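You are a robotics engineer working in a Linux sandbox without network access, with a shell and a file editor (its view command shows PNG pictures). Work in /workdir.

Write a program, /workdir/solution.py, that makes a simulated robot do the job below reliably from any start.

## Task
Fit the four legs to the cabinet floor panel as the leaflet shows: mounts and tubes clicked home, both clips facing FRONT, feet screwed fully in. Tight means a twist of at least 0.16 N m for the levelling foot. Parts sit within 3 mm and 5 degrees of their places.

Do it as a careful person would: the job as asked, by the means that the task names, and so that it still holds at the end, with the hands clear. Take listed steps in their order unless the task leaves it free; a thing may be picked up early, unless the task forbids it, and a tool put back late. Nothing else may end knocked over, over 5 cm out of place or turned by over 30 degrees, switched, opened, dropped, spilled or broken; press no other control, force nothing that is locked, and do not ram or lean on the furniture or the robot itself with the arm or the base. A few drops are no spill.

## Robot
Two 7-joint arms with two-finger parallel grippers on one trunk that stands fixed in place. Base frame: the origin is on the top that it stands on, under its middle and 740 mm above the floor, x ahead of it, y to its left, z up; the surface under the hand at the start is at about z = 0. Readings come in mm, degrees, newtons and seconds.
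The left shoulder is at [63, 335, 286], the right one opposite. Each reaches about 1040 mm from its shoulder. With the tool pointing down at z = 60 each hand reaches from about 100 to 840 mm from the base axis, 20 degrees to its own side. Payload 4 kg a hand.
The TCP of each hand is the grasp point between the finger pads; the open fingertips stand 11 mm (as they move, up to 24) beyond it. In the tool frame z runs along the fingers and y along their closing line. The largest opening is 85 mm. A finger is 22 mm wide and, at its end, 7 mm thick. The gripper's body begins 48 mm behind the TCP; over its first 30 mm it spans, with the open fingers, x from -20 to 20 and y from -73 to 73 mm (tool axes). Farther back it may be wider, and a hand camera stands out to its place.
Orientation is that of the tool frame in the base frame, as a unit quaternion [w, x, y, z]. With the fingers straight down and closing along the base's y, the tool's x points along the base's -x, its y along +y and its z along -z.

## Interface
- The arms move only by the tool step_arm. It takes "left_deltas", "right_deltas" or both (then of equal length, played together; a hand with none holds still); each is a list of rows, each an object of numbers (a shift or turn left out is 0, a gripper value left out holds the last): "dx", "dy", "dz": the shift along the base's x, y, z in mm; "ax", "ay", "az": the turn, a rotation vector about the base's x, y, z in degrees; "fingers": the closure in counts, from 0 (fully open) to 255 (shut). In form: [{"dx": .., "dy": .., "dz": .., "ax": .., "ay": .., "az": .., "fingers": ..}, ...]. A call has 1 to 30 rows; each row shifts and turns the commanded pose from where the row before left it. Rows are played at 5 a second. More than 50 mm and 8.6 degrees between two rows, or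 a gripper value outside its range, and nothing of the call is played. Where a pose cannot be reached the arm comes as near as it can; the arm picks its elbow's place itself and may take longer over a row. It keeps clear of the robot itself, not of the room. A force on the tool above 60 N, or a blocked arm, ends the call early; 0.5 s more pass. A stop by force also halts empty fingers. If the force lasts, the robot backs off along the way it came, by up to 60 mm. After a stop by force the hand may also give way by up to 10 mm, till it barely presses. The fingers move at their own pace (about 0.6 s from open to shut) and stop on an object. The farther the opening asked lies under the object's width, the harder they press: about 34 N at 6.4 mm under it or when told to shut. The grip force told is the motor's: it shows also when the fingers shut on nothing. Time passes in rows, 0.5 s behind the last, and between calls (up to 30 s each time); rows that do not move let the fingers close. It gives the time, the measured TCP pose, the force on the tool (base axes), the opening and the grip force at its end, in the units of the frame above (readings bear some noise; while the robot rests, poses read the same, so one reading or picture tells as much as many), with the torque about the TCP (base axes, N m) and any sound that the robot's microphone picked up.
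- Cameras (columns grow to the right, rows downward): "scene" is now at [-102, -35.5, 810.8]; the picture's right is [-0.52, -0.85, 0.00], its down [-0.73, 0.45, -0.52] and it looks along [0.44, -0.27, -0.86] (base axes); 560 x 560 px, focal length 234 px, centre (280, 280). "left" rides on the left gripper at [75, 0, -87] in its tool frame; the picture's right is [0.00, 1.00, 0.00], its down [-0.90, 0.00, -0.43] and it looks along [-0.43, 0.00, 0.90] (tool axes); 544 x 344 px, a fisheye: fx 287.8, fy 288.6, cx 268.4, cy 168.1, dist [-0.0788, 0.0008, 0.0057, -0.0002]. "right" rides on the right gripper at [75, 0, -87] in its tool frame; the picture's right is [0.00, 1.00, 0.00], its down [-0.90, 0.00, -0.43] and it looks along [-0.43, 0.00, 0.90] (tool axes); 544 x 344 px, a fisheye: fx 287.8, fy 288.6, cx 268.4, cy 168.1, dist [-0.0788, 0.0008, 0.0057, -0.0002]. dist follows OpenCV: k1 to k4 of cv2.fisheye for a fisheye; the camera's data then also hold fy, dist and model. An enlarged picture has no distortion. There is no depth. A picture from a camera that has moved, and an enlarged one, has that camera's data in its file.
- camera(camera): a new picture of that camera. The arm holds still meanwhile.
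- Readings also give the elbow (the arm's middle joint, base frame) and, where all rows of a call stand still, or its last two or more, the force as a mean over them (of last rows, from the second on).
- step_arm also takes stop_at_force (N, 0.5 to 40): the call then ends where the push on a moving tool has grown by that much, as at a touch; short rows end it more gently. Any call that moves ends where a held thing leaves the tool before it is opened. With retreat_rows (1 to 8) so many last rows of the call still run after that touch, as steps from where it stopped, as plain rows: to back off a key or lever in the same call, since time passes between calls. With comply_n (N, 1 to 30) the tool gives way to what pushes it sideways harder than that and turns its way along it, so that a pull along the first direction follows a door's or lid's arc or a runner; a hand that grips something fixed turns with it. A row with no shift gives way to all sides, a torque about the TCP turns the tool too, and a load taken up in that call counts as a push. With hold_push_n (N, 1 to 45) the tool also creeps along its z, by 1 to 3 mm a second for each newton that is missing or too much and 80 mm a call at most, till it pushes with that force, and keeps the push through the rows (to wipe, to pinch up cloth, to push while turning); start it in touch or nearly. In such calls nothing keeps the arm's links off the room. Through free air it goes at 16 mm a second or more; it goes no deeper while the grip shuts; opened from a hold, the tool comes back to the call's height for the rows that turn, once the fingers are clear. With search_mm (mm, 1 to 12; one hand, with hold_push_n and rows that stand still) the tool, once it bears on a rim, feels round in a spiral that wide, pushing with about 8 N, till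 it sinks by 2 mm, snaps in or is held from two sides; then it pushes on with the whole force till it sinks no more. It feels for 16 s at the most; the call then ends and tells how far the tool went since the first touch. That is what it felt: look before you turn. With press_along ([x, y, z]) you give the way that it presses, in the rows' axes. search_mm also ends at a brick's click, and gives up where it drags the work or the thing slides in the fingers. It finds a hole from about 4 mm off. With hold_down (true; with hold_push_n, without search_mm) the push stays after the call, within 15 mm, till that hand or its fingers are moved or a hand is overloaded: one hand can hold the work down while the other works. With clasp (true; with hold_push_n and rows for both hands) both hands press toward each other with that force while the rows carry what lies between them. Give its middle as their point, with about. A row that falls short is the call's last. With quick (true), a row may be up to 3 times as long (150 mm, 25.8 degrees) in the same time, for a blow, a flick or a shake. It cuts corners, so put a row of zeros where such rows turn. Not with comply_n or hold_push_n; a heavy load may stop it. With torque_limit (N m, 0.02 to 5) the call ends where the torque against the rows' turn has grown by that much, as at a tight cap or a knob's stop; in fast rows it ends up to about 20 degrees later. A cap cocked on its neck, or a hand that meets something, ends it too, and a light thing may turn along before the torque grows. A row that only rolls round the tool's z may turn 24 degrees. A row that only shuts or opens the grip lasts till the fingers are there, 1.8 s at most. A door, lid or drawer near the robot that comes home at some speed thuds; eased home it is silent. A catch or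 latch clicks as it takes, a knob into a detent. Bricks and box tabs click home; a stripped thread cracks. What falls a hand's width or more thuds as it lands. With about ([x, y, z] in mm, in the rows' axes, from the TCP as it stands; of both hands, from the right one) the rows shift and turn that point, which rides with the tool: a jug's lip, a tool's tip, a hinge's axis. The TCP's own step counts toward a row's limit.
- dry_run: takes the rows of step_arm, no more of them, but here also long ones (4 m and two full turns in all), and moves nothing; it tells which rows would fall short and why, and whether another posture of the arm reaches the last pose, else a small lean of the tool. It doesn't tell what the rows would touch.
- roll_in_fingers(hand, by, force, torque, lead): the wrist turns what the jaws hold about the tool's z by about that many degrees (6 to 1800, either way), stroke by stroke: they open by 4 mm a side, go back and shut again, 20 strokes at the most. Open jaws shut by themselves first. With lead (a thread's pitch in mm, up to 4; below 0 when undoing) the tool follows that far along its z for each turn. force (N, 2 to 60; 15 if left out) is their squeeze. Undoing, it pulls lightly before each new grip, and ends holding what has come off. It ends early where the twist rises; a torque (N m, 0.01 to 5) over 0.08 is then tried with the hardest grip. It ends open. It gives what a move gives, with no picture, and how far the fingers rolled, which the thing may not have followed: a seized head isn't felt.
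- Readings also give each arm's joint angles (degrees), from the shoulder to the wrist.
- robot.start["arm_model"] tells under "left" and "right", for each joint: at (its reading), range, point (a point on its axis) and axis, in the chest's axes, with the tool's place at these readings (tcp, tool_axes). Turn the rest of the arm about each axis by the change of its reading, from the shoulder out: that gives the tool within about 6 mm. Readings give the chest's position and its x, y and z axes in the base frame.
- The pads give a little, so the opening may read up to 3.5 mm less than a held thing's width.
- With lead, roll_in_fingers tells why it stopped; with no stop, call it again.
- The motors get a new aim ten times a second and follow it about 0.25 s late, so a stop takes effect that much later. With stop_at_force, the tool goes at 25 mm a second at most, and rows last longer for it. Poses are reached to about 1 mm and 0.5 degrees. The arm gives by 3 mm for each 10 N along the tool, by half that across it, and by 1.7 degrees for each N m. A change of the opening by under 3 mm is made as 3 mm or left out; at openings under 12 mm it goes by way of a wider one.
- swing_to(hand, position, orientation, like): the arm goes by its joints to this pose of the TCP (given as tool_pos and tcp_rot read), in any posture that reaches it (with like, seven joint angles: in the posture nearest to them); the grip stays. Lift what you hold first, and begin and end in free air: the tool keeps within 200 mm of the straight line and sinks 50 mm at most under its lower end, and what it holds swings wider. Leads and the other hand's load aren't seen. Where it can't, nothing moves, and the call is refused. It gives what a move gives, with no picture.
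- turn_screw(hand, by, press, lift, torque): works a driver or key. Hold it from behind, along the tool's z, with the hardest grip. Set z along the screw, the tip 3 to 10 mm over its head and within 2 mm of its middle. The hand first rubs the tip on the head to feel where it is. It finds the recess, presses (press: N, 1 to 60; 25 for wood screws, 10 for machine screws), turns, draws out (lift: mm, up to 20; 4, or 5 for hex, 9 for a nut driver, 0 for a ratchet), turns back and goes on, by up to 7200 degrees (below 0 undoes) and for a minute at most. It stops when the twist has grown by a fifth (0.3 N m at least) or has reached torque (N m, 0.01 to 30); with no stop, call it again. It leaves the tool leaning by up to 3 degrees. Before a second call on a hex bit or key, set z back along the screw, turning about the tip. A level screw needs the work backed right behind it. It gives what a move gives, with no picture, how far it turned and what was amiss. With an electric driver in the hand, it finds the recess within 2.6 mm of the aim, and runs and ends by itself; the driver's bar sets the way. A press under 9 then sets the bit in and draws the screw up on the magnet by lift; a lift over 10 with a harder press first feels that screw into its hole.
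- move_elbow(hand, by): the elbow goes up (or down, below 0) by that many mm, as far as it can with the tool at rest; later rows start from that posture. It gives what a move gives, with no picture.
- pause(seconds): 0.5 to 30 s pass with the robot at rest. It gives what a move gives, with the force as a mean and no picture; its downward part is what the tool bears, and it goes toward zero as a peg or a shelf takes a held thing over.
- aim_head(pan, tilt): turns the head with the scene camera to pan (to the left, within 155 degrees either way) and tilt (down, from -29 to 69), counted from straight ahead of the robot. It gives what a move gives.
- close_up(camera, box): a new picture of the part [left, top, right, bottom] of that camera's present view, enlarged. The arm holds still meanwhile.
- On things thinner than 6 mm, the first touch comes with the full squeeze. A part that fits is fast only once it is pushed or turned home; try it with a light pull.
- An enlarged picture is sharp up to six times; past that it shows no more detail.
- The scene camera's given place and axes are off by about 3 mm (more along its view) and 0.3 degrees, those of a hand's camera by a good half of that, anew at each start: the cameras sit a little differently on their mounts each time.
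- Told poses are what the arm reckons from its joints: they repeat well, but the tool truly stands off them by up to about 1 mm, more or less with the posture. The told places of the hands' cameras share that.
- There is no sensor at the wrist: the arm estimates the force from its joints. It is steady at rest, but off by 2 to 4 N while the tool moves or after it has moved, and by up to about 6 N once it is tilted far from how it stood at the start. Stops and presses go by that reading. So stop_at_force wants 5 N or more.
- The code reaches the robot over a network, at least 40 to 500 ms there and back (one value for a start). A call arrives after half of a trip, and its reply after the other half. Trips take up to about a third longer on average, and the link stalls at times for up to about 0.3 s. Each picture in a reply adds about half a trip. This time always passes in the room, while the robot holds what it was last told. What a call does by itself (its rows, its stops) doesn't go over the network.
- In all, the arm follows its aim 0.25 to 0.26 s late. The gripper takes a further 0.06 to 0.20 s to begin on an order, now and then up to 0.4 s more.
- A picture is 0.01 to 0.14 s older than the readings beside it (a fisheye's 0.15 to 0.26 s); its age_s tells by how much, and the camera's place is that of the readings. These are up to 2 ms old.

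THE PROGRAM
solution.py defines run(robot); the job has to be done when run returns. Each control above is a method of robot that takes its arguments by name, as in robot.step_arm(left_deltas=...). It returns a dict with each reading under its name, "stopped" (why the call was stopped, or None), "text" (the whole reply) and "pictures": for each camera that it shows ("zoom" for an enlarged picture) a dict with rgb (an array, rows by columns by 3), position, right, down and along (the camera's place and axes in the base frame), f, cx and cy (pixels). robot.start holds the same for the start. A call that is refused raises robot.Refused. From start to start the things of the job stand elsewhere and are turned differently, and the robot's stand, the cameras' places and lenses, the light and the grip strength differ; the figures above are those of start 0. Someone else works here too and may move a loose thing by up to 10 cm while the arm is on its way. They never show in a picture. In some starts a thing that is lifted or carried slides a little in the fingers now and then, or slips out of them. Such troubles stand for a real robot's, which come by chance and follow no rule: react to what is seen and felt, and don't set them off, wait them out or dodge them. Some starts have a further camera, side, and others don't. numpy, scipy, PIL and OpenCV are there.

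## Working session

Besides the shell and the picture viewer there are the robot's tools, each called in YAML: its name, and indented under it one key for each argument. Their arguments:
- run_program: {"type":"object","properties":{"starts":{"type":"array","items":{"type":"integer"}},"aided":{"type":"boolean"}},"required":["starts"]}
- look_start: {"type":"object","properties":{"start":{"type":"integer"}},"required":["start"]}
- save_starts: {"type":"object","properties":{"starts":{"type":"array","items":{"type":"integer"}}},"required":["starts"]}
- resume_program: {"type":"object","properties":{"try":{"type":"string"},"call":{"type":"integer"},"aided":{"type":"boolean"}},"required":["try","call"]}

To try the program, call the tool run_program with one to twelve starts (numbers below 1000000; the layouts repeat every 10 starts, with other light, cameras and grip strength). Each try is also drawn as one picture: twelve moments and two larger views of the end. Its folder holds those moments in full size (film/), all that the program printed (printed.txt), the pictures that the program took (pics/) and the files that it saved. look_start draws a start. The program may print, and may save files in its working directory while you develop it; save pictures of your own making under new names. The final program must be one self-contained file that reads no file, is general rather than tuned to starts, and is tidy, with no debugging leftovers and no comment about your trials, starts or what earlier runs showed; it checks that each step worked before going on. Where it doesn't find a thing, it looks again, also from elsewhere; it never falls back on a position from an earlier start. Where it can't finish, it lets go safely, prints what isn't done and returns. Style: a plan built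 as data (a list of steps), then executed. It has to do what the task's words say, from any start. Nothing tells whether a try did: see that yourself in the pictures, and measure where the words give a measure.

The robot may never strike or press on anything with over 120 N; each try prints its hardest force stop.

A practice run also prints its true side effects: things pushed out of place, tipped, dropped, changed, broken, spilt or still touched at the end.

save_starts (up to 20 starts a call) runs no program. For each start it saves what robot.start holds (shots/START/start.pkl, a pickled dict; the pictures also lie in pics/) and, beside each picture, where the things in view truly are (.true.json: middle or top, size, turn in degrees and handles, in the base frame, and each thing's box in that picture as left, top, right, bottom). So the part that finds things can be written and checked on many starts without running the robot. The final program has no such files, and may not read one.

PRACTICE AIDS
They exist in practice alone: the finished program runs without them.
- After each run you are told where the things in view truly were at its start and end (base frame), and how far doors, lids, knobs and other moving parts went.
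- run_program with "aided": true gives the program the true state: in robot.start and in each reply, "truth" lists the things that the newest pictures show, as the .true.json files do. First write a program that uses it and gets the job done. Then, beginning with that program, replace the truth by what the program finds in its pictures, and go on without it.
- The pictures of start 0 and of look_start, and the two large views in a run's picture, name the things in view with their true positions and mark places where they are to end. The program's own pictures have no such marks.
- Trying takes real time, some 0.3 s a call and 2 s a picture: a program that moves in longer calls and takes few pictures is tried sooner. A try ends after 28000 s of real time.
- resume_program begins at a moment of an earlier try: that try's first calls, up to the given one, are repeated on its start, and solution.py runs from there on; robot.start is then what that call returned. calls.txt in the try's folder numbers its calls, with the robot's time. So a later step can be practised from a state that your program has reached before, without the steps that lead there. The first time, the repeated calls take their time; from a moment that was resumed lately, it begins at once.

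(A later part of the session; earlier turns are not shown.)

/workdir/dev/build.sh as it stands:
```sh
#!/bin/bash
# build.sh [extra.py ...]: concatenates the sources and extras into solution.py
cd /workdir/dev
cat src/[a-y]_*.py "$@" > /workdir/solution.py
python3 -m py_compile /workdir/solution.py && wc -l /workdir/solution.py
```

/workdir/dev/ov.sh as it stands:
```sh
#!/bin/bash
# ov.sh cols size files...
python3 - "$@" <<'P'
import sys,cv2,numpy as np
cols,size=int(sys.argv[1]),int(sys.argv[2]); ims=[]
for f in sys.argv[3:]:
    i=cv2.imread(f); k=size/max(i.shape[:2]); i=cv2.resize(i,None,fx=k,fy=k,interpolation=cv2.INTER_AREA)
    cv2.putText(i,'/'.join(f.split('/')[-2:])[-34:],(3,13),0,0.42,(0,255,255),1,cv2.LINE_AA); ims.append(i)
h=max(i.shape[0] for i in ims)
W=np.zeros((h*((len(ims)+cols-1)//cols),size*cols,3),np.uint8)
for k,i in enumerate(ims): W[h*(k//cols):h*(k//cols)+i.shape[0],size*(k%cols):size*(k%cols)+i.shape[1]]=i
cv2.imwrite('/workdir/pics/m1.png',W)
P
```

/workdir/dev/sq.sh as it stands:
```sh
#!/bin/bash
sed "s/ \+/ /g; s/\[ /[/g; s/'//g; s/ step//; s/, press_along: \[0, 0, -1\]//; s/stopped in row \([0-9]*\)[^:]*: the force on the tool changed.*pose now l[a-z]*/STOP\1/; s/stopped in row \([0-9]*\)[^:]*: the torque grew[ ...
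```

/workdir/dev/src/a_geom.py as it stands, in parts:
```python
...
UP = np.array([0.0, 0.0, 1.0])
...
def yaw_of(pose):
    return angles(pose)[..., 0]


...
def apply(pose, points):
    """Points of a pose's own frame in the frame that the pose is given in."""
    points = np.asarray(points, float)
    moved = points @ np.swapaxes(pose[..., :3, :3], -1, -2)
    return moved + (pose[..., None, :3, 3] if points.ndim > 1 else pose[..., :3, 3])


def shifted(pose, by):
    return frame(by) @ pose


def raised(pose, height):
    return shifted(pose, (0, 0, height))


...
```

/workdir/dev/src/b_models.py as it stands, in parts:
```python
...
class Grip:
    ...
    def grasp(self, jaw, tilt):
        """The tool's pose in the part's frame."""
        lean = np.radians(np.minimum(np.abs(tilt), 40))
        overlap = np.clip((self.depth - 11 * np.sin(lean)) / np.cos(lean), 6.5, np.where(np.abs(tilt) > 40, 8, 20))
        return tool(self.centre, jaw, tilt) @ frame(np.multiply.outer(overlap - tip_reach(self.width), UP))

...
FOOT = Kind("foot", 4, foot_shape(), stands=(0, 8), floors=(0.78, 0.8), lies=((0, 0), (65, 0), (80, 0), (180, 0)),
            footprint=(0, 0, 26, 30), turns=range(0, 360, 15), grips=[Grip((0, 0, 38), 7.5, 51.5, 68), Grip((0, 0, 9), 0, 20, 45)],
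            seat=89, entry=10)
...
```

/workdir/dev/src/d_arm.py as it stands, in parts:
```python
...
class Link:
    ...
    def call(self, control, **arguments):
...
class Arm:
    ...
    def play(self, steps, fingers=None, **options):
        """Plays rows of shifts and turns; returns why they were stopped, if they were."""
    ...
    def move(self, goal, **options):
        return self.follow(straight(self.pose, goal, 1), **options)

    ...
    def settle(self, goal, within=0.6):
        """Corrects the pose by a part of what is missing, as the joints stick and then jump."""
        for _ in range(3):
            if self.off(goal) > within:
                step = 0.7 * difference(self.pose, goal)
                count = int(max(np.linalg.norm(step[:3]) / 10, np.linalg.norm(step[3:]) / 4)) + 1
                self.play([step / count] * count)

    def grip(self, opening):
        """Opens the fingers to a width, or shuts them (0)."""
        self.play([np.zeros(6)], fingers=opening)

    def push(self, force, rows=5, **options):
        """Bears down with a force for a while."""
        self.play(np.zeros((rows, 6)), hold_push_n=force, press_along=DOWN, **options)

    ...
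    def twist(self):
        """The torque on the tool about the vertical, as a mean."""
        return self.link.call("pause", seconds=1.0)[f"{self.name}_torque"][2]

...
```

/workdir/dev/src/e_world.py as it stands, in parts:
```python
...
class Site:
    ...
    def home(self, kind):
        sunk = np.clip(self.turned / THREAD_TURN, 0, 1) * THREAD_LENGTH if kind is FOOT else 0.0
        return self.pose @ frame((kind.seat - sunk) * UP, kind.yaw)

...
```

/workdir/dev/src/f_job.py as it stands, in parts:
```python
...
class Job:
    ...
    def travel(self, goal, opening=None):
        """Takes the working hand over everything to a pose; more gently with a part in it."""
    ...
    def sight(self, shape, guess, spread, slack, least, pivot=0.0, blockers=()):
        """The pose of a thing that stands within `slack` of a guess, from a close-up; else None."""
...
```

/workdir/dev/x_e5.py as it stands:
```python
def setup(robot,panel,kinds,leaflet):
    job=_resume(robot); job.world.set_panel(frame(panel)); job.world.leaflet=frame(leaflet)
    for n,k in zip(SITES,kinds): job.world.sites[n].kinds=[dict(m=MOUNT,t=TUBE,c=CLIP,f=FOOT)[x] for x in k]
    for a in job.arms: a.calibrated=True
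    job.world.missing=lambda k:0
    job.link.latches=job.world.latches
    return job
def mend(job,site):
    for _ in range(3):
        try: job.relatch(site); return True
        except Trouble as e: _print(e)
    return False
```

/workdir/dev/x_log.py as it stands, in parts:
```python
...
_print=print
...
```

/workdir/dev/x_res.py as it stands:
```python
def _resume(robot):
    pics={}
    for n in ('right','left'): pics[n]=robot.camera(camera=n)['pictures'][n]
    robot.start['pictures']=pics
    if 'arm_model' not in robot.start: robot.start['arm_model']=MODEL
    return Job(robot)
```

run_program:
  starts: [20,21,22,24,27,29]
  aided: true

```text
start 20: the program ran to its end; ended at 1819 s after 1066 calls; force stops 0; side effects: none; picture: runs/039_start20/film.png
truly, at the start (base frame, mm): toe kick clip middle [449.0, -89.0, 14.0], turned -73.0 degrees; toe kick clip middle [540.0, -42.0, 14.0], turned -130.0 degrees; leg mount middle [299.0, -49.0, 28.0], turned 25.0 degrees; leg tube middle [439.0, -572.0, 55.0], turned -91.0 degrees; levelling foot middle [570.0, -625.0, 22.0], turned -86.0 degrees; leg mount middle [266.0, 24.0, 28.0], turned 25.0 degrees; leg tube middle [359.0, -570.0, 55.0], turned -91.0 degrees; levelling foot middle [20.0, -577.0, 22.0], turned 55.0 degrees; leg mount middle [195.0, -96.0, 28.0], turned 25.0 degrees; leg tube middle [279.0, -569.0, 55.0], turned -91.0 degrees; levelling foot middle [277.0, -649.0, 30.0], turned -91.0 degrees; leg mount middle [162.0, -24.0, 28.0], turned 25.0 degrees; leg tube middle [199.0, -567.0, 55.0], turned -91.0 degrees; levelling foot middle [108.0, -489.0, 22.0], turned -23.0 degrees; drilled board middle [231.0, -36.0, 10.0], turned -65.0 degrees; drilled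 block middle [318.0, -609.0, 15.0], turned -91.0 degrees
truly, at the end (base frame, mm): toe kick clip middle [242.0, -425.0, 62.0], turned -88.0 degrees; toe kick clip middle [242.0, -236.0, 62.0], turned -89.0 degrees; leg mount middle [406.0, -235.0, 28.0], turned -90.0 degrees; leg tube middle [406.0, -425.0, 73.0], turned -91.0 degrees; levelling foot middle [406.0, -425.0, 119.0], turned -72.0 degrees; leg mount middle [406.0, -425.0, 28.0], turned -90.0 degrees; leg tube middle [246.0, -425.0, 73.0], turned -2.0 degrees; levelling foot middle [247.0, -235.0, 118.0], turned -172.0 degrees; leg mount middle [246.0, -425.0, 28.0], turned 90.0 degrees; leg tube middle [406.0, -235.0, 73.0], turned -2.0 degrees; levelling foot middle [406.0, -235.0, 119.0], turned -17.0 degrees; leg mount middle [247.0, -235.0, 28.0], turned 90.0 degrees; leg tube middle [247.0, -235.0, 73.0], turned -2.0 degrees; levelling foot middle [246.0, -425.0, 119.0], turned 19.0 degrees; leaflet middle [604.0, 553.0, 133.0], turned -90.0 degrees; drilled block middle [318.0, -609.0, 15.0], turned -91.0 degrees
slide the front right clip on: the clip slipped out of the fingers
All four legs are fitted.
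sim 1819 real 945 calls 1066 ssssssss

start 21: the program ran to its end; ended at 1782 s after 938 calls; force stops 0; side effects: none; picture: runs/039_start21/film.png
truly, at the start (base frame, mm): toe kick clip middle [443.0, 50.0, 14.0], turned -88.0 degrees; toe kick clip middle [567.0, 94.0, 14.0], turned -99.0 degrees; leg mount middle [338.0, 97.0, 28.0], turned 32.0 degrees; leg tube middle [479.0, -389.0, 55.0], turned -85.0 degrees; levelling foot middle [568.0, -456.0, 22.0], turned 107.0 degrees; leg mount middle [296.0, 165.0, 28.0], turned 32.0 degrees; leg tube middle [399.0, -397.0, 55.0], turned -85.0 degrees; levelling foot middle [407.0, -477.0, 30.0], turned -85.0 degrees; leg mount middle [241.0, 37.0, 28.0], turned 32.0 degrees; leg tube middle [319.0, -404.0, 55.0], turned -85.0 degrees; levelling foot middle [327.0, -484.0, 30.0], turned -85.0 degrees; leg mount middle [199.0, 105.0, 28.0], turned 32.0 degrees; leg tube middle [240.0, -412.0, 55.0], turned -85.0 degrees; levelling foot middle [123.0, -470.0, 22.0], turned 44.0 degrees; drilled board middle [268.0, 101.0, 10.0], turned -58.0 degrees; cabinet floor panel middle [370.0, -180.0, 10.0], turned -90.0 degrees
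truly, at the end (base frame, mm): toe kick clip middle [292.0, -84.0, 62.0], turned -88.0 degrees; toe kick clip middle [291.0, -274.0, 62.0], turned -88.0 degrees; leg mount middle [296.0, -84.0, 28.0], turned -90.0 degrees; leg tube middle [456.0, -84.0, 73.0], turned -91.0 degrees; levelling foot middle [456.0, -274.0, 119.0], turned 120.0 degrees; leg mount middle [456.0, -274.0, 28.0], turned -91.0 degrees; leg tube middle [456.0, -274.0, 73.0], turned -92.0 degrees; levelling foot middle [456.0, -84.0, 118.0], turned -26.0 degrees; leg mount middle [456.0, -84.0, 28.0], turned -90.0 degrees; leg tube middle [296.0, -84.0, 73.0], turned -2.0 degrees; levelling foot middle [296.0, -84.0, 119.0], turned -10.0 degrees; leg mount middle [296.0, -274.0, 28.0], turned -90.0 degrees; leg tube middle [296.0, -274.0, 73.0], turned -2.0 degrees; levelling foot middle [296.0, -274.0, 119.0], turned 118.0 degrees; beaded slat middle [245.0, 388.0, 15.0], turned -89.0 degrees; beaded slat middle [315.0, 386.0, 15.0], turned -91.0 degrees
All four legs are fitted.
sim 1782 real 897 calls 938 sssssssspsps

start 22: the program ran to its end; ended at 1790 s after 953 calls; force stops 0; side effects: none; picture: runs/039_start22/film.png
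truly, at the start (base frame, mm): toe kick clip middle [474.0, 140.0, 14.0], turned -79.0 degrees; toe kick clip middle [538.0, 238.0, 14.0], turned -77.0 degrees; leg mount middle [376.0, 174.0, 28.0], turned -2.0 degrees; leg tube middle [456.0, -325.0, 55.0], turned -96.0 degrees; levelling foot middle [589.0, -360.0, 22.0], turned 108.0 degrees; leg mount middle [379.0, 254.0, 28.0], turned -2.0 degrees; leg tube middle [377.0, -316.0, 55.0], turned -96.0 degrees; levelling foot middle [368.0, -396.0, 30.0], turned -96.0 degrees; leg mount middle [262.0, 178.0, 28.0], turned -2.0 degrees; leg tube middle [297.0, -308.0, 55.0], turned -96.0 degrees; levelling foot middle [289.0, -387.0, 30.0], turned -96.0 degrees; leg mount middle [265.0, 258.0, 28.0], turned -2.0 degrees; leg tube middle [218.0, -300.0, 55.0], turned -96.0 degrees; levelling foot middle [209.0, -379.0, 30.0], turned -96.0 degrees; leaflet middle [642.0, -33.0, 133.0], turned -91.0 degrees; drilled block middle [333.0, -352.0, 15.0], turned -96.0 degrees
truly, at the end (base frame, mm): toe kick clip middle [292.0, 16.0, 62.0], turned -88.0 degrees; toe kick clip middle [291.0, -174.0, 62.0], turned -88.0 degrees; leg mount middle [456.0, 16.0, 28.0], turned -90.0 degrees; leg tube middle [456.0, 16.0, 73.0], turned -92.0 degrees; levelling foot middle [296.0, 16.0, 119.0], turned 166.0 degrees; leg mount middle [296.0, 16.0, 28.0], turned -90.0 degrees; leg tube middle [457.0, -174.0, 73.0], turned -92.0 degrees; levelling foot middle [456.0, 16.0, 119.0], turned -33.0 degrees; leg mount middle [296.0, -174.0, 28.0], turned -90.0 degrees; leg tube middle [296.0, -174.0, 73.0], turned -92.0 degrees; levelling foot middle [296.0, -174.0, 119.0], turned -43.0 degrees; leg mount middle [457.0, -174.0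, 28.0], turned -90.0 degrees; leg tube middle [296.0, 16.0, 73.0], turned -92.0 degrees; levelling foot middle [457.0, -174.0, 119.0], turned -62.0 degrees; beaded slat middle [245.0, 488.0, 15.0], turned -89.0 degrees; beaded slat middle [315.0, 486.0, 15.0], turned -91.0 degrees
All four legs are fitted.
sim 1790 real 912 calls 953 ssssssss

start 24: the program ran to its end; ended at 1759 s after 973 calls; force stops 0; side effects: none; picture: runs/039_start24/film.png
truly, at the start (base frame, mm): toe kick clip middle [382.0, -143.0, 14.0], turned -96.0 degrees; toe kick clip middle [482.0, -86.0, 14.0], turned -99.0 degrees; leg mount middle [288.0, -129.0, 28.0], turned 4.0 degrees; leg tube middle [409.0, -622.0, 55.0], turned -93.0 degrees; levelling foot middle [404.0, -702.0, 30.0], turned -93.0 degrees; leg mount middle [282.0, -49.0, 28.0], turned 4.0 degrees; leg tube middle [329.0, -617.0, 55.0], turned -93.0 degrees; levelling foot middle [-1.0, -607.0, 22.0], turned 75.0 degrees; leg mount middle [174.0, -137.0, 28.0], turned 4.0 degrees; leg tube middle [249.0, -613.0, 55.0], turned -93.0 degrees; levelling foot middle [91.0, -638.0, 22.0], turned -178.0 degrees; leg mount middle [168.0, -57.0, 28.0], turned 4.0 degrees; leg tube middle [169.0, -608.0, 55.0], turned -93.0 degrees; levelling foot middle [18.0, -439.0, 22.0], turned -1.0 degrees; drilled block middle [287.0, -655.0, 15.0], turned -93.0 degrees; drilled board middle [228.0, -93.0, 10.0], turned -86.0 degrees
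truly, at the end (base frame, mm): toe kick clip middle [192.0, -286.0, 62.0], turned -88.0 degrees; toe kick clip middle [191.0, -476.0, 62.0], turned -89.0 degrees; leg mount middle [356.0, -286.0, 28.0], turned -90.0 degrees; leg tube middle [196.0, -476.0, 73.0], turned -2.0 degrees; levelling foot middle [356.0, -476.0, 119.0], turned -79.0 degrees; leg mount middle [356.0, -476.0, 28.0], turned -90.0 degrees; leg tube middle [356.0, -286.0, 73.0], turned -2.0 degrees; levelling foot middle [196.0, -476.0, 119.0], turned 123.0 degrees; leg mount middle [196.0, -286.0, 28.0], turned 90.0 degrees; leg tube middle [356.0, -476.0, 73.0], turned -92.0 degrees; levelling foot middle [356.0, -286.0, 119.0], turned -69.0 degrees; leg mount middle [196.0, -476.0, 28.0], turned -90.0 degrees; leg tube middle [196.0, -286.0, 73.0], turned 89.0 degrees; levelling foot middle [196.0, -286.0, 119.0], turned 148.0 degrees; leaflet middle [554.0, 503.0, 133.0], turned -90.0 degrees; drilled block middle [287.0, -655.0, 15.0], turned -93.0 degrees
All four legs are fitted.
sim 1759 real 890 calls 973 ssssssss

start 27: the program ran to its end; ended at 1659 s after 976 calls; force stops 0; side effects: none; picture: runs/039_start27/film.png
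truly, at the start (base frame, mm): toe kick clip middle [452.0, -99.0, 14.0], turned -72.0 degrees; toe kick clip middle [459.0, -4.0, 14.0], turned -116.0 degrees; leg mount middle [345.0, -85.0, 28.0], turned 2.0 degrees; leg tube middle [449.0, -555.0, 55.0], turned -93.0 degrees; levelling foot middle [557.0, -594.0, 22.0], turned -124.0 degrees; leg mount middle [342.0, -5.0, 28.0], turned 2.0 degrees; leg tube middle [369.0, -551.0, 55.0], turned -93.0 degrees; levelling foot middle [58.0, -569.0, 22.0], turned -65.0 degrees; leg mount middle [231.0, -90.0, 28.0], turned 2.0 degrees; leg tube middle [289.0, -547.0, 55.0], turned -93.0 degrees; levelling foot middle [119.0, -655.0, 22.0], turned -158.0 degrees; leg mount middle [228.0, -10.0, 28.0], turned 2.0 degrees; leg tube middle [210.0, -543.0, 55.0], turned -93.0 degrees; levelling foot middle [80.0, -463.0, 22.0], turned 180.0 degrees; drilled block middle [327.0, -589.0, 15.0], turned -93.0 degrees; leaflet middle [597.0, -315.0, 133.0], turned -89.0 degrees
truly, at the end (base frame, mm): toe kick clip middle [243.0, -237.0, 62.0], turned -88.0 degrees; toe kick clip middle [241.0, -426.0, 62.0], turned -89.0 degrees; leg mount middle [407.0, -236.0, 28.0], turned -90.0 degrees; leg tube middle [407.0, -426.0, 73.0], turned -91.0 degrees; levelling foot middle [407.0, -426.0, 119.0], turned -112.0 degrees; leg mount middle [407.0, -426.0, 28.0], turned -90.0 degrees; leg tube middle [407.0, -236.0, 73.0], turned -2.0 degrees; levelling foot middle [247.0, -426.0, 119.0], turned -6.0 degrees; leg mount middle [247.0, -236.0, 28.0], turned 90.0 degrees; leg tube middle [247.0, -236.0, 73.0], turned -2.0 degrees; levelling foot middle [407.0, -236.0, 119.0], turned -68.0 degrees; leg mount middle [247.0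, -426.0, 28.0], turned -90.0 degrees; leg tube middle [247.0, -426.0, 73.0], turned -92.0 degrees; levelling foot middle [247.0, -236.0, 119.0], turned -75.0 degrees; leaflet middle [603.0, 553.0, 133.0], turned -90.0 degrees; drilled block middle [327.0, -589.0, 15.0], turned -93.0 degrees
All four legs are fitted.
sim 1659 real 861 calls 976 ssssssss

start 29: the program ran to its end; ended at 1490 s after 948 calls; force stops 0; side effects: none; picture: runs/039_start29/film.png
truly, at the start (base frame, mm): toe kick clip middle [398.0, -269.0, 14.0], turned -96.0 degrees; toe kick clip middle [464.0, -186.0, 14.0], turned -77.0 degrees; leg mount middle [238.0, -237.0, 28.0], turned -6.0 degrees; leg tube middle [390.0, -702.0, 55.0], turned -90.0 degrees; levelling foot middle [495.0, -775.0, 22.0], turned -43.0 degrees; leg mount middle [246.0, -157.0, 28.0], turned -6.0 degrees; leg tube middle [310.0, -702.0, 55.0], turned -90.0 degrees; levelling foot middle [71.0, -468.0, 22.0], turned -124.0 degrees; leg mount middle [125.0, -225.0, 28.0], turned -6.0 degrees; leg tube middle [230.0, -702.0, 55.0], turned -90.0 degrees; levelling foot middle [-3.0, -640.0, 22.0], turned -100.0 degrees; leg mount middle [133.0, -146.0, 28.0], turned -6.0 degrees; leg tube middle [150.0, -702.0, 55.0], turned -90.0 degrees; levelling foot middle [31.0, -772.0, 22.0], turned 102.0 degrees; cup hinge middle [431.0, 38.0, 42.0], turned -93.0 degrees; drilled block middle [270.0, -742.0, 15.0], turned -90.0 degrees
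truly, at the end (base frame, mm): toe kick clip middle [192.0, -576.0, 62.0], turned -88.0 degrees; toe kick clip middle [191.0, -386.0, 62.0], turned -89.0 degrees; leg mount middle [357.0, -576.0, 28.0], turned -90.0 degrees; leg tube middle [357.0, -386.0, 73.0], turned -2.0 degrees; levelling foot middle [197.0, -576.0, 119.0], turned -59.0 degrees; leg mount middle [357.0, -386.0, 28.0], turned -90.0 degrees; leg tube middle [197.0, -576.0, 73.0], turned -92.0 degrees; levelling foot middle [197.0, -386.0, 119.0], turned -66.0 degrees; leg mount middle [197.0, -386.0, 28.0], turned -90.0 degrees; leg tube middle [357.0, -576.0, 73.0], turned -92.0 degrees; levelling foot middle [357.0, -576.0, 119.0], turned -52.0 degrees; leg mount middle [197.0, -576.0, 28.0], turned -90.0 degrees; leg tube middle [197.0, -386.0, 73.0], turned -2.0 degrees; levelling foot middle [357.0, -386.0, 119.0], turned -169.0 degrees; leaflet middle [554.0, 403.0, 133.0], turned -90.0 degrees; drilled block middle [270.0, -742.0, 15.0], turned -90.0 degrees
slide the front right clip on: the clip was not where it had been seen
All four legs are fitted.
sim 1490 real 808 calls 948 ssssssss
```

```bash
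cd /workdir/runs && for d in 039_start*; do echo $d $(grep "stroke (True, True)" $d/log.txt | awk '{print $6}'); done; awk '/=====/{t=$3" "$4" "$5" "$6" "$7} /heard: pop/{print t}' 039_start21/log.txt; grep -B5 -A1 "heard: pop" 039_start21/log.txt | sed 's/ J [-0-9 ]*/ /' | ../dev/sq.sh 170; echo; grep -m1 -B22 "stroke (True, True)" 039_start22/log.txt | sed 's/ J [-0-9 ]*/ /; s/ount.*//' | ../dev/sq.sh 150; grep -h "w 51" 039_start2*/log.txt | awk '{for(i=1;i<NF;i++) if($i=="w") print FILENAME, $(i+2)}' | sort | uniq -c | tr '\n' ' '
```

```text
039_start20 1084 1084 1085 1085
039_start21 1084 1085 1082 1083
039_start22 1078 1081 1084 1075
039_start24 1081 1087 1084 1080
039_start27 1083 1085 1087 1084
039_start29 1084 1079 1085 1084
screw the back left foot
screw the back right foot
 544.0 #247 r 1 [455.7 -83.9 158.9 -24.1 -0.3 -0.2] F [-0.9 0.1 -0.8] T [0.1, 0.0, 0.14] w 61.6 0 tube(456,-84,73)-90/0 foot(456,-84,130)-74/0 ount(456,-84,28)-90/0
 546.7 #248 r 9 [456.1 -83.8 154.7 25.4 0. -0.1] F [0.8 -1.6 0.3] T [0.36, 0.16, 0.15] w 61.6 0 tube(456,-84,73)-90/0 foot(456,-84,130)-74/0 ount(456,-84,28)-90/0
 546.7 stroke (False, False) turned 50 (np.float64(25.0), np.int64(0), False) 
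 547.7 #249 r 1 [455.9 -84. 158.1 25.3 0. -0.1] F [-0.9 -0.8 0.6] T [0.13, -0.09, 0.0] w 61.6 0 tube(456,-84,73)-90/0 foot(456,-84,130)-74/0 ount(456,-84,28)-90/0
 549.1 #250 r 1 [456.1 -84.1 158.2 25.3 0.2 0.1] F [0. -0.4 0.5] T [0.06, 0.09, 0.04] w 51.2 16 tube(456,-84,73)-90/0 foot(456,-84,130)-74/0 ount(456,-84,28)-90/0
 551.7 #251 r 8 {hold_push: 8, torque_li: 0.4} [456.3 -84.4 157.1 -24.8 0.1 0.4] F [-1.8 -1.7 6.1] T [0.2, -0.1, 0.1] w 51.2 17 heard: pop tube(456,-84,73)-90/0 foot(456,
 553.4 #252 r 1 [456.1 -84.3 157.1 -24.8 -0. 0.5] F [-0.7 0.1 0.1] T [0.03, -0.06, 0.11] w 61.2 0 heard: snap tube(456,-84,73)-90/0 foot(456,-84,129)-124/0 ount(456,-84,2
--
1113.4 stroke (True, False) turned 1075 (np.float64(25.0), np.int64(0), True) 
1114.4 #569 r 1 [456.8 -274.3 146.5 25.1 0.2 -0.1] F [1.1 -0.3 -0.7] T [0.14, 0.12, 0.22] w 61.2 0 foot(457,-274,119)129/0 ount(456,-274,28)-90/0 tube(457,-274,73)-92/0
1115.4 #570 r 1 [456.8 -274.4 147.6 25.7 0.2 -0.1] F [0.6 -0.6 0.3] T [0.2, 0.08, 0.1] w 61.2 0 foot(457,-274,119)129/0 ount(456,-274,28)-90/0 tube(457,-274,73)-92/0
1117.3 #571 paus r 0 {seconds: 1.0} [456.7 -274.4 147.5 25.7 0.2 -0.1] F [0.5 -0.7 0.3] T [0.22, 0.06, 0.1] w 61.2 0 foot(457,-274,119)129/0 ount(456,-274,28)-90/0 tube(4
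1119.4 #572 r 1 [455.5 -274.7 147.4 25.5 -0.1 -0. ] F [0.2 0.1 0.1] T [0.08, 0.14, 0.15] w 51.6 31 foot(457,-274,119)129/0 ount(457,-274,28)-90/0 tube(457,-274,73)-91/0
1122.6 #573 r 30 {hold_push: 8, torque_li: 0.3} [455.6 -274.5 147.3 17. -0.2 -0.1] F [0.1 -0.9 0.6] T [0.33, -0.12, 0.06] w 51.6 31 TSTOP8 foot(457,-274,119)120/0 ount(45
1124.4 #574 paus r 0 {seconds: 1.0} [455.4 -274.5 147.3 17. -0.2 -0.1] F [-0.2 -1. 0.6] T [0.31, -0.05, 0.06] w 51.6 31 heard: snap foot(457,-274,119)120/0 ount(456,-274,

 826.6 #418 r 1 [456.7 16.1 147.6 25.1 0. -0.1] F [0.9 -0.6 1. ] T [0.21, 0.27, -0.06] w 60.9 0 
 828.4 #419 paus r 0 {seconds: 1.0} [456.6 16.1 147.5 25.1 0.1 -0.1] F [1. -0.5 1. ] T [0.2, 0.29, -0.04] w 60.9 0 
 830.3 #420 r 1 [456.5 16.4 147.7 25.1 0. -0.1] F [0.7 -0.6 1.6] T [0.26, 0.2, -0.08] w 51.9 32 
 832.0 #421 r 30 {hold_push: 8, torque_li: 0.3} [456.5 16.5 147.7 22.3 0. -0.1] F [0.7 -0.8 0.6] T [0.08, 0.32, 0.03] w 51.9 32 TSTOP3 am
 833.8 #422 paus r 0 {seconds: 1.0} [456.5 16.6 147.6 22.3 0. -0.1] F [0.7 -1. 0.5] T [0.08, 0.32, 0.06] w 51.9 32 
 835.0 #423 r 2 {hold_push: 8} [456.6 16.6 147.6 22.3 -0.1 -0.1] F [-1.2 -3.1 9.1] T [0.0, 0.38, 0.17] w 51.9 32 
 836.8 #424 paus r 0 {seconds: 1.0} [456.5 16.5 147.6 22.3 -0.1 -0.1] F [-1.3 -3.1 8.9] T [0.03, 0.34, 0.19] w 51.9 32 
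 838.1 #425 r 2 {hold_push: 8} [456.4 16.5 147.6 21.3 -0.2 -0.2] F [-1.7 -2.1 8.3] T [-0.07, 0.25, 0.24] w 51.9 32 
 839.9 #426 paus r 0 {seconds: 1.0} [456.5 16.5 147.6 21.3 -0.3 -0.2] F [-1.6 -1.9 8.3] T [-0.06, 0.22, 0.22] w 51.9 32 
 841.1 #427 r 2 {hold_push: 8} [456.5 16.5 147.6 20.7 0. -0.2] F [-1.6 -2. 8.3] T [-0.02, 0.18, 0.2] w 51.9 33 
 843.0 #428 paus r 0 {seconds: 1.0} [456.6 16.5 147.6 20.7 -0.1 -0.2] F [-1.7 -2. 8.3] T [-0.02, 0.17, 0.17] w 51.9 32 
 844.2 #429 r 2 {hold_push: 8} [456.5 16.5 147.5 20.2 -0.1 -0.2] F [-1.3 -2.1 8.7] T [0.02, 0.27, 0.25] w 51.9 31 
 846.0 #430 paus r 0 {seconds: 1.0} [456.5 16.5 147.5 20.2 -0.2 -0.2] F [-1.3 -2.1 8.6] T [0.0, 0.24, 0.24] w 51.9 32 
 847.2 #431 r 2 {hold_push: 8} [456.4 16.5 147.5 19.2 -0.2 -0.2] F [-0.2 -2.4 7.3] T [0.13, 0.26, 0.26] w 51.9 31 
 849.0 #432 paus r 0 {seconds: 1.0} [456.4 16.5 147.5 19.2 -0.2 -0.2] F [-0.3 -2.4 7.1] T [0.13, 0.22, 0.27] w 51.9 32 
 850.3 #433 r 2 {hold_push: 8} [456.6 16.5 147.4 18.8 0.2 -0.2] F [-0.6 -1.8 8.2] T [-0.06, 0.21, 0.25] w 51.9 32 
 852.1 #434 paus r 0 {seconds: 1.0} [456.6 16.5 147.4 18.8 0.2 -0.2] F [-0.5 -1.8 8.3] T [-0.07, 0.22, 0.24] w 51.9 33 
 853.3 #435 r 2 {hold_push: 8} [456.5 16.6 147.4 18.1 0. -0.2] F [-0.3 -1.6 6.4] T [0.03, 0.22, 0.27] w 51.9 32 
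 855.1 #436 paus r 0 {seconds: 1.0} [456.5 16.6 147.4 18.1 0. -0.2] F [-0.4 -1.7 6.4] T [0.07, 0.2, 0.27] w 51.9 32 
 856.4 #437 r 2 {hold_push: 8} [456.5 16.6 147.3 17.4 -0.1 -0.2] F [-1.2 -2.2 8.1] T [0.07, 0.22, 0.26] w 51.9 32 
 858.0 #438 r 1 [456.4 16.6 147.3 17.7 -0.1 -0.2] F [0.1 0. 1. ] T [0.1, 0.11, -0.03] w 61.2 0 
 859.9 #439 paus r 0 {seconds: 1.0} [456.4 16.5 147.3 17.7 -0.1 -0.2] F [0.2 0. 0.9] T [0.09, 0.11, -0.04] w 61.2 0 
 859.9 stroke (True, True) turned 1078 (np.float64(25.0), np.int64(0), True) 
      1 - 15      76 - 16     512 - 17     275 - 18      23 - 19       3 - 28     126 - 29      47 - 30      71 - 31     116 - 32     119 - 33      32 - 34       5 - 36      87 - 37      32 - 38      74 - 39       8 - 40 
```

```bash
cd /workdir/dev && grep "=====" /workdir/runs/039_start27/log.txt | sed -n 14,19p; grep -m1 "sight \[" /workdir/runs/039_start27/log.txt; cat > x_e6.py <<'E'
def run(robot):
    job=setup(robot,(326,-331,19),('mtf','mt','mtc','mtc'),(505,-315,0)); a=job.arm; L=job.link
    s=job.world.sites['back left']; job.hold=FOOT.grip; s.turned=1100
    job.travel(raised(s.home(FOOT)@FOOT.grip.grasp(0,0),40),68)
    pose=job.sight(FOOT.shape,s.home(FOOT),[2,2,5,1,1,0.01],6,0.45,FOOT.top)
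    s.pose=shifted(s.pose,(apply(pose,FOOT.top*UP)-s.pose[:3,3])*[1,1,0])
    g=s.home(FOOT)@FOOT.grip.grasp(0,0); a.move(g,mm=10); a.settle(g)
    def st():
        t=L.call('camera',camera='right').get('truth')
        y={x['name'][-4:]:int(x['yaw']) for x in t if 'centre' in x and np.hypot(x['centre'][0]-s.pose[0,3],x['centre'][1]-s.pose[1,3])<9}
        return '%.1f:%.2f(%s,%s,%s)%s'%(yaw_of(a.pose),a.twist(),y.get('foot'),y.get('tube'),y.get('ount'),''.join(z[0] for z in L.sounds))
    _print('open',st()); a.grip(0); a.push(10); _print('shut',st())
    for step,n in ((1.5,16),(-1.5,30)):
        out=[]
        for k in range(n):
            a.play([(0,0,0,0,0,step/2)]*2); out.append(st())
        _print(' '.join(out))
    a.grip(60); _print('open',st())
E
./build.sh x_log.py x_model.py x_res.py x_e5.py x_e6.py
```

```text
 471.4 ===== set the back left foot in call 233
 505.2 ===== screw the back left foot tight call 250
 739.5 ===== set the back right foot in call 400
 768.4 ===== screw the back right foot tight call 415
 991.7 ===== set the front left foot in call 556
1016.8 ===== screw the front left foot tight call 570
  91.9 sight [345.2 -85.   18.7   2.3  -0.   -0. ] d [-5.8  1.6 -0.3 -0.  -0.   0.1] score 0.98 n 245
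1753 /workdir/solution.py
```

resume_program:
  try: "runs/039_start27"
  call: 400
  aided: true

```text
start 27: the program ran to its end; ended at 889 s after 154 calls; force stops 0; side effects: none; picture: runs/040_start27/film.png
truly, at the start (base frame, mm): toe kick clip middle [452.0, -99.0, 14.0], turned -72.0 degrees; toe kick clip middle [459.0, -4.0, 14.0], turned -116.0 degrees; leg mount middle [345.0, -85.0, 28.0], turned 2.0 degrees; leg tube middle [449.0, -555.0, 55.0], turned -93.0 degrees; levelling foot middle [557.0, -594.0, 22.0], turned -124.0 degrees; leg mount middle [342.0, -5.0, 28.0], turned 2.0 degrees; leg tube middle [369.0, -551.0, 55.0], turned -93.0 degrees; levelling foot middle [58.0, -569.0, 22.0], turned -65.0 degrees; leg mount middle [231.0, -90.0, 28.0], turned 2.0 degrees; leg tube middle [289.0, -547.0, 55.0], turned -93.0 degrees; levelling foot middle [119.0, -655.0, 22.0], turned -158.0 degrees; leg mount middle [228.0, -10.0, 28.0], turned 2.0 degrees; leg tube middle [210.0, -543.0, 55.0], turned -93.0 degrees; levelling foot middle [80.0, -463.0, 22.0], turned 180.0 degrees; drilled block middle [327.0, -589.0, 15.0], turned -93.0 degrees; leaflet middle [597.0, -315.0, 133.0], turned -89.0 degrees
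truly, at the end (base frame, mm): toe kick clip middle [242.0, -235.0, 62.0], turned -88.0 degrees; toe kick clip middle [241.0, -424.0, 62.0], turned -89.0 degrees; leg mount middle [407.0, -235.0, 28.0], turned -91.0 degrees; leg tube middle [406.0, -425.0, 73.0], turned -90.0 degrees; levelling foot middle [557.0, -594.0, 22.0], turned -124.0 degrees; leg mount middle [406.0, -425.0, 28.0], turned -90.0 degrees; leg tube middle [407.0, -235.0, 73.0], turned -3.0 degrees; levelling foot middle [58.0, -569.0, 22.0], turned -65.0 degrees; leg mount middle [247.0, -234.0, 28.0], turned 90.0 degrees; leg tube middle [247.0, -234.0, 73.0], turned 1.0 degrees; levelling foot middle [407.0, -235.0, 118.0], turned -69.0 degrees; leg mount middle [246.0, -424.0, 28.0], turned -90.0 degrees; leg tube middle [246.0, -424.0, 73.0], turned -90.0 degrees; levelling foot middle [80.0, -463.0, 22.0], turned 180.0 degrees; cabinet floor panel middle [321.0, -330.0, 10.0], turned -90.0 degrees; leaflet middle [597.0, -315.0, 133.0], turned -89.0 degrees
open 0.2:-0.07(-68,-2,-90)
shut 0.1:-0.13(-68,-2,-90)
1.1:-0.22(-67,-1,-90) 2.5:-0.18(-66,1,-90) 4.1:-0.24(-64,2,-90) 5.3:-0.27(-63,2,-90) 6.8:-0.33(-62,2,-90) 8.4:-0.38(-60,2,-90) 9.9:-0.37(-58,2,-90) 11.5:-0.30(-57,2,-90) 12.6:-0.34(-56,2,-90) 14.3:-0.30(-54,2,-90) 16.1:-0.24(-52,2,-90) 17.4:-0.21(-51,2,-90) 19.0:-0.34(-49,2,-90) 20.5:-0.35(-48,2,-90) 22.3:-0.31(-46,2,-90) 23.9:-0.30(-45,2,-90)
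22.6:-0.05(-46,1,-90) 21.4:0.01(-47,1,-90) 19.8:-0.10(-49,0,-90) 18.2:0.00(-50,-2,-90) 16.7:0.02(-52,-2,-90) 15.4:0.14(-53,-2,-90) 14.0:0.19(-54,-2,-90) 12.3:0.22(-56,-2,-90) 11.1:0.16(-57,-2,-90) 9.5:0.14(-59,-2,-90) 8.3:0.19(-60,-2,-90) 6.7:0.09(-61,-2,-90) 5.3:0.12(-63,-2,-90) 3.6:0.13(-64,-2,-90) 2.1:0.21(-66,-2,-90) 0.8:0.23(-67,-2,-90) -0.6:0.17(-68,-2,-90) -1.9:0.49(-70,-3,-90) -2.9:0.65(-70,-3,-90) -4.8:0.51(-71,-4,-91)ps -5.8:0.71(-71,-4,-91)ps -7.1:0.84(-71,-5,-91)ps -8.4:0.96(-71,-5,-91)ps -9.9:1.05(-72,-5,-91)psp -10.9:1.09(-72,-5,-91)psp -12.3:1.25(-72,-5,-91)psp -14.1:1.13(-72,-5,-91)psp -16.1:1.03(-72,-5,-91)psp -17.2:1.06(-72,-5,-91)psp -19.0:0.90(-72,-5,-91)psp
open -19.0:0.05(-69,-3,-91)psp
```

```bash
cd /workdir/runs && grep -h -B2 "held thing left" 0[01]*_start*/log.txt 031_start*/log.txt 039*/log.txt | sed 's/ T \[[^]]*\]//; s/ J [-0-9 ]*/ /; s/ F \[[^]]*\]//' | ../dev/sq.sh 150 | head -30; ls -d 0*_start* | wc -l; grep -l "held thing left" */log.txt; grep -A14 -m1 "held thing left" 031_start23/log.txt | grep -v " step " | ../dev/sq.sh 180
```

```text
 674.8 L foot [-0. -0.1 -13.7 -45. 0.3 -0.1] s 0.74 n 143
 674.8 INSERT 
 676.6 #399 r 13 [364.2 -374.5 126.9 -24.6 -0.1 -0.4] w 0.0 stopped in row 4 (right hand): the held thing left the tool; the commanded pose is now the
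--
 94.9 L mount [-1.4 0.1 -11.8 90. 0.3 0.4] s 0.93 n 167
 94.9 INSERT 
 96.9 #46 r 19 [152. 147.1 159.8 84.1 -0.1 0.3] w 0.0 stopped in row 4 (right hand): the held thing left the tool; the commanded pose is now the measu
--
 572.1 #279 r 11 {saf: 12} [548. -469.8 50.2 -90.2 -0.2 0.1] w 68.4 foot(548,-471,22)100/0
 573.9 #280 r 1 [548. -469.8 50.7 -90.1 -0.1 -0.2] w 51.2 foot(548,-470,22)100/1
 575.6 #281 r 7 [548.7 -469.3 86.2 -90.2 -0.2 0. ] w 18.8 stopped in row 6 (right hand): the held thing left the tool; the commanded pose is now the m
--
 386.9 L clip [-0.2 -0. -14.8 -0.1 -0.6 0.1] s 0.92 n 193
 386.9 INSERT 
 390.1 #211 r 9 [260.1 -86.9 172.4 1.5 -0.9 0.4] w 9.9 stopped in row 9 (right hand): the held thing left the tool; the commanded pose is now the meas
--
 555.7 #288 r 1 [323.5 -433.6 49.3 -89.9 22.3 0.8] w 54.5 clip(325,-421,33)165/0
 556.9 #289 r 1 [323.4 -433.4 49.1 -90. 22.3 0.7] w 40.9 clip(325,-421,33)165/0
 558.8 #290 r 7 [323.3 -433.6 89. -89.8 22.3 1. ] w 0.0 stopped in row 7 (right hand): the held thing left the tool; the comma clip(325,-426,33)161/0
--
 239.7 #124 r 7 [358.8 -445.5 125.2 46.5 -0.1 -0. ] w 34.0 tube(359,-445,96)-88/0
 239.7 L tube [0.5 -0.1 -7. 44.8 -0.3 0.2] s 0.73 n 178
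 244.0 #126 r 22 [390.4 -195.9 199.7 45.2 -0.1 -0. ] w 0.0 stopped in row 17 (right hand): the held thing left the tool; the comm heard: thud 
--
 477.7 #228 r 11 {stop_at_f: 12} [458.9 -86.3 31.6 17.1 13.9 -0.4] w 56.8 0 clip(449,-89,14)-73/0
 479.4 #229 r 1 [459. -86.3 31.8 17.1 13.7 -0.3] w 42.3 29 clip(449,-89,14)-73/0
 481.6 #230 r 7 [459.1 -85.5 72.6 17.1 13.7 -0.3] w 11.9 2 stopped in row 7 (right hand): the held thing left the tool; the comma 
91
015_start8/log.txt
016_start15/log.txt
016_start16/log.txt
016_start18/log.txt
031_start20/log.txt
031_start23/log.txt
038_start1/log.txt
038_start6/log.txt
038_start7/log.txt
038_start8/log.txt
039_start20/log.txt
 245.6 LOOK_ROUND tube 
 250.6 finds tube 2s [492. -208. 17.]/90 [492. -206. 17.]/90
 259.2 locate tube [492. -208. 16.9] -> [492.7 -206.2 18.5] lean 91 s 0.53 3s tube(492,-221,17)-179/90
 259.2 ===== click the back left tube home call 134
 259.2 choose right [494.8 -266.2 20. -8.7 82.1 -100.8] grasp [-165. 22. 0.] cost 117.3 
 259.2 TURN_OVER 
 259.2 turn_over TROUBLE the tube cannot be reached 
 259.2 ===== click the back left tube home call 134
 259.2 choose right [494.8 -266.2 20. -8.7 82.1 -100.8] grasp [-165. 22. 0.] cost 117.3 
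```

```bash
cd /workdir/runs && ls 031_start23 031_start23/pics | tail -22 | tr '\n' ' '; cd 031_start23/pics; ../../../dev/ov.sh 3 420 $(ls *.png | tail -6)
```

```text
174_zoom.json 174_zoom.png 177_zoom.json 177_zoom.png 178_zoom.json 178_zoom.png 189_zoom.json 189_zoom.png 194_zoom.json 194_zoom.png 196_zoom.json 196_zoom.png 197_zoom.json 197_zoom.png 211_zoom.json 211_zoom.png 217_zoom.json 217_zoom.png 219_zoom.json 219_zoom.png 220_zoom.json 220_zoom.png 
```

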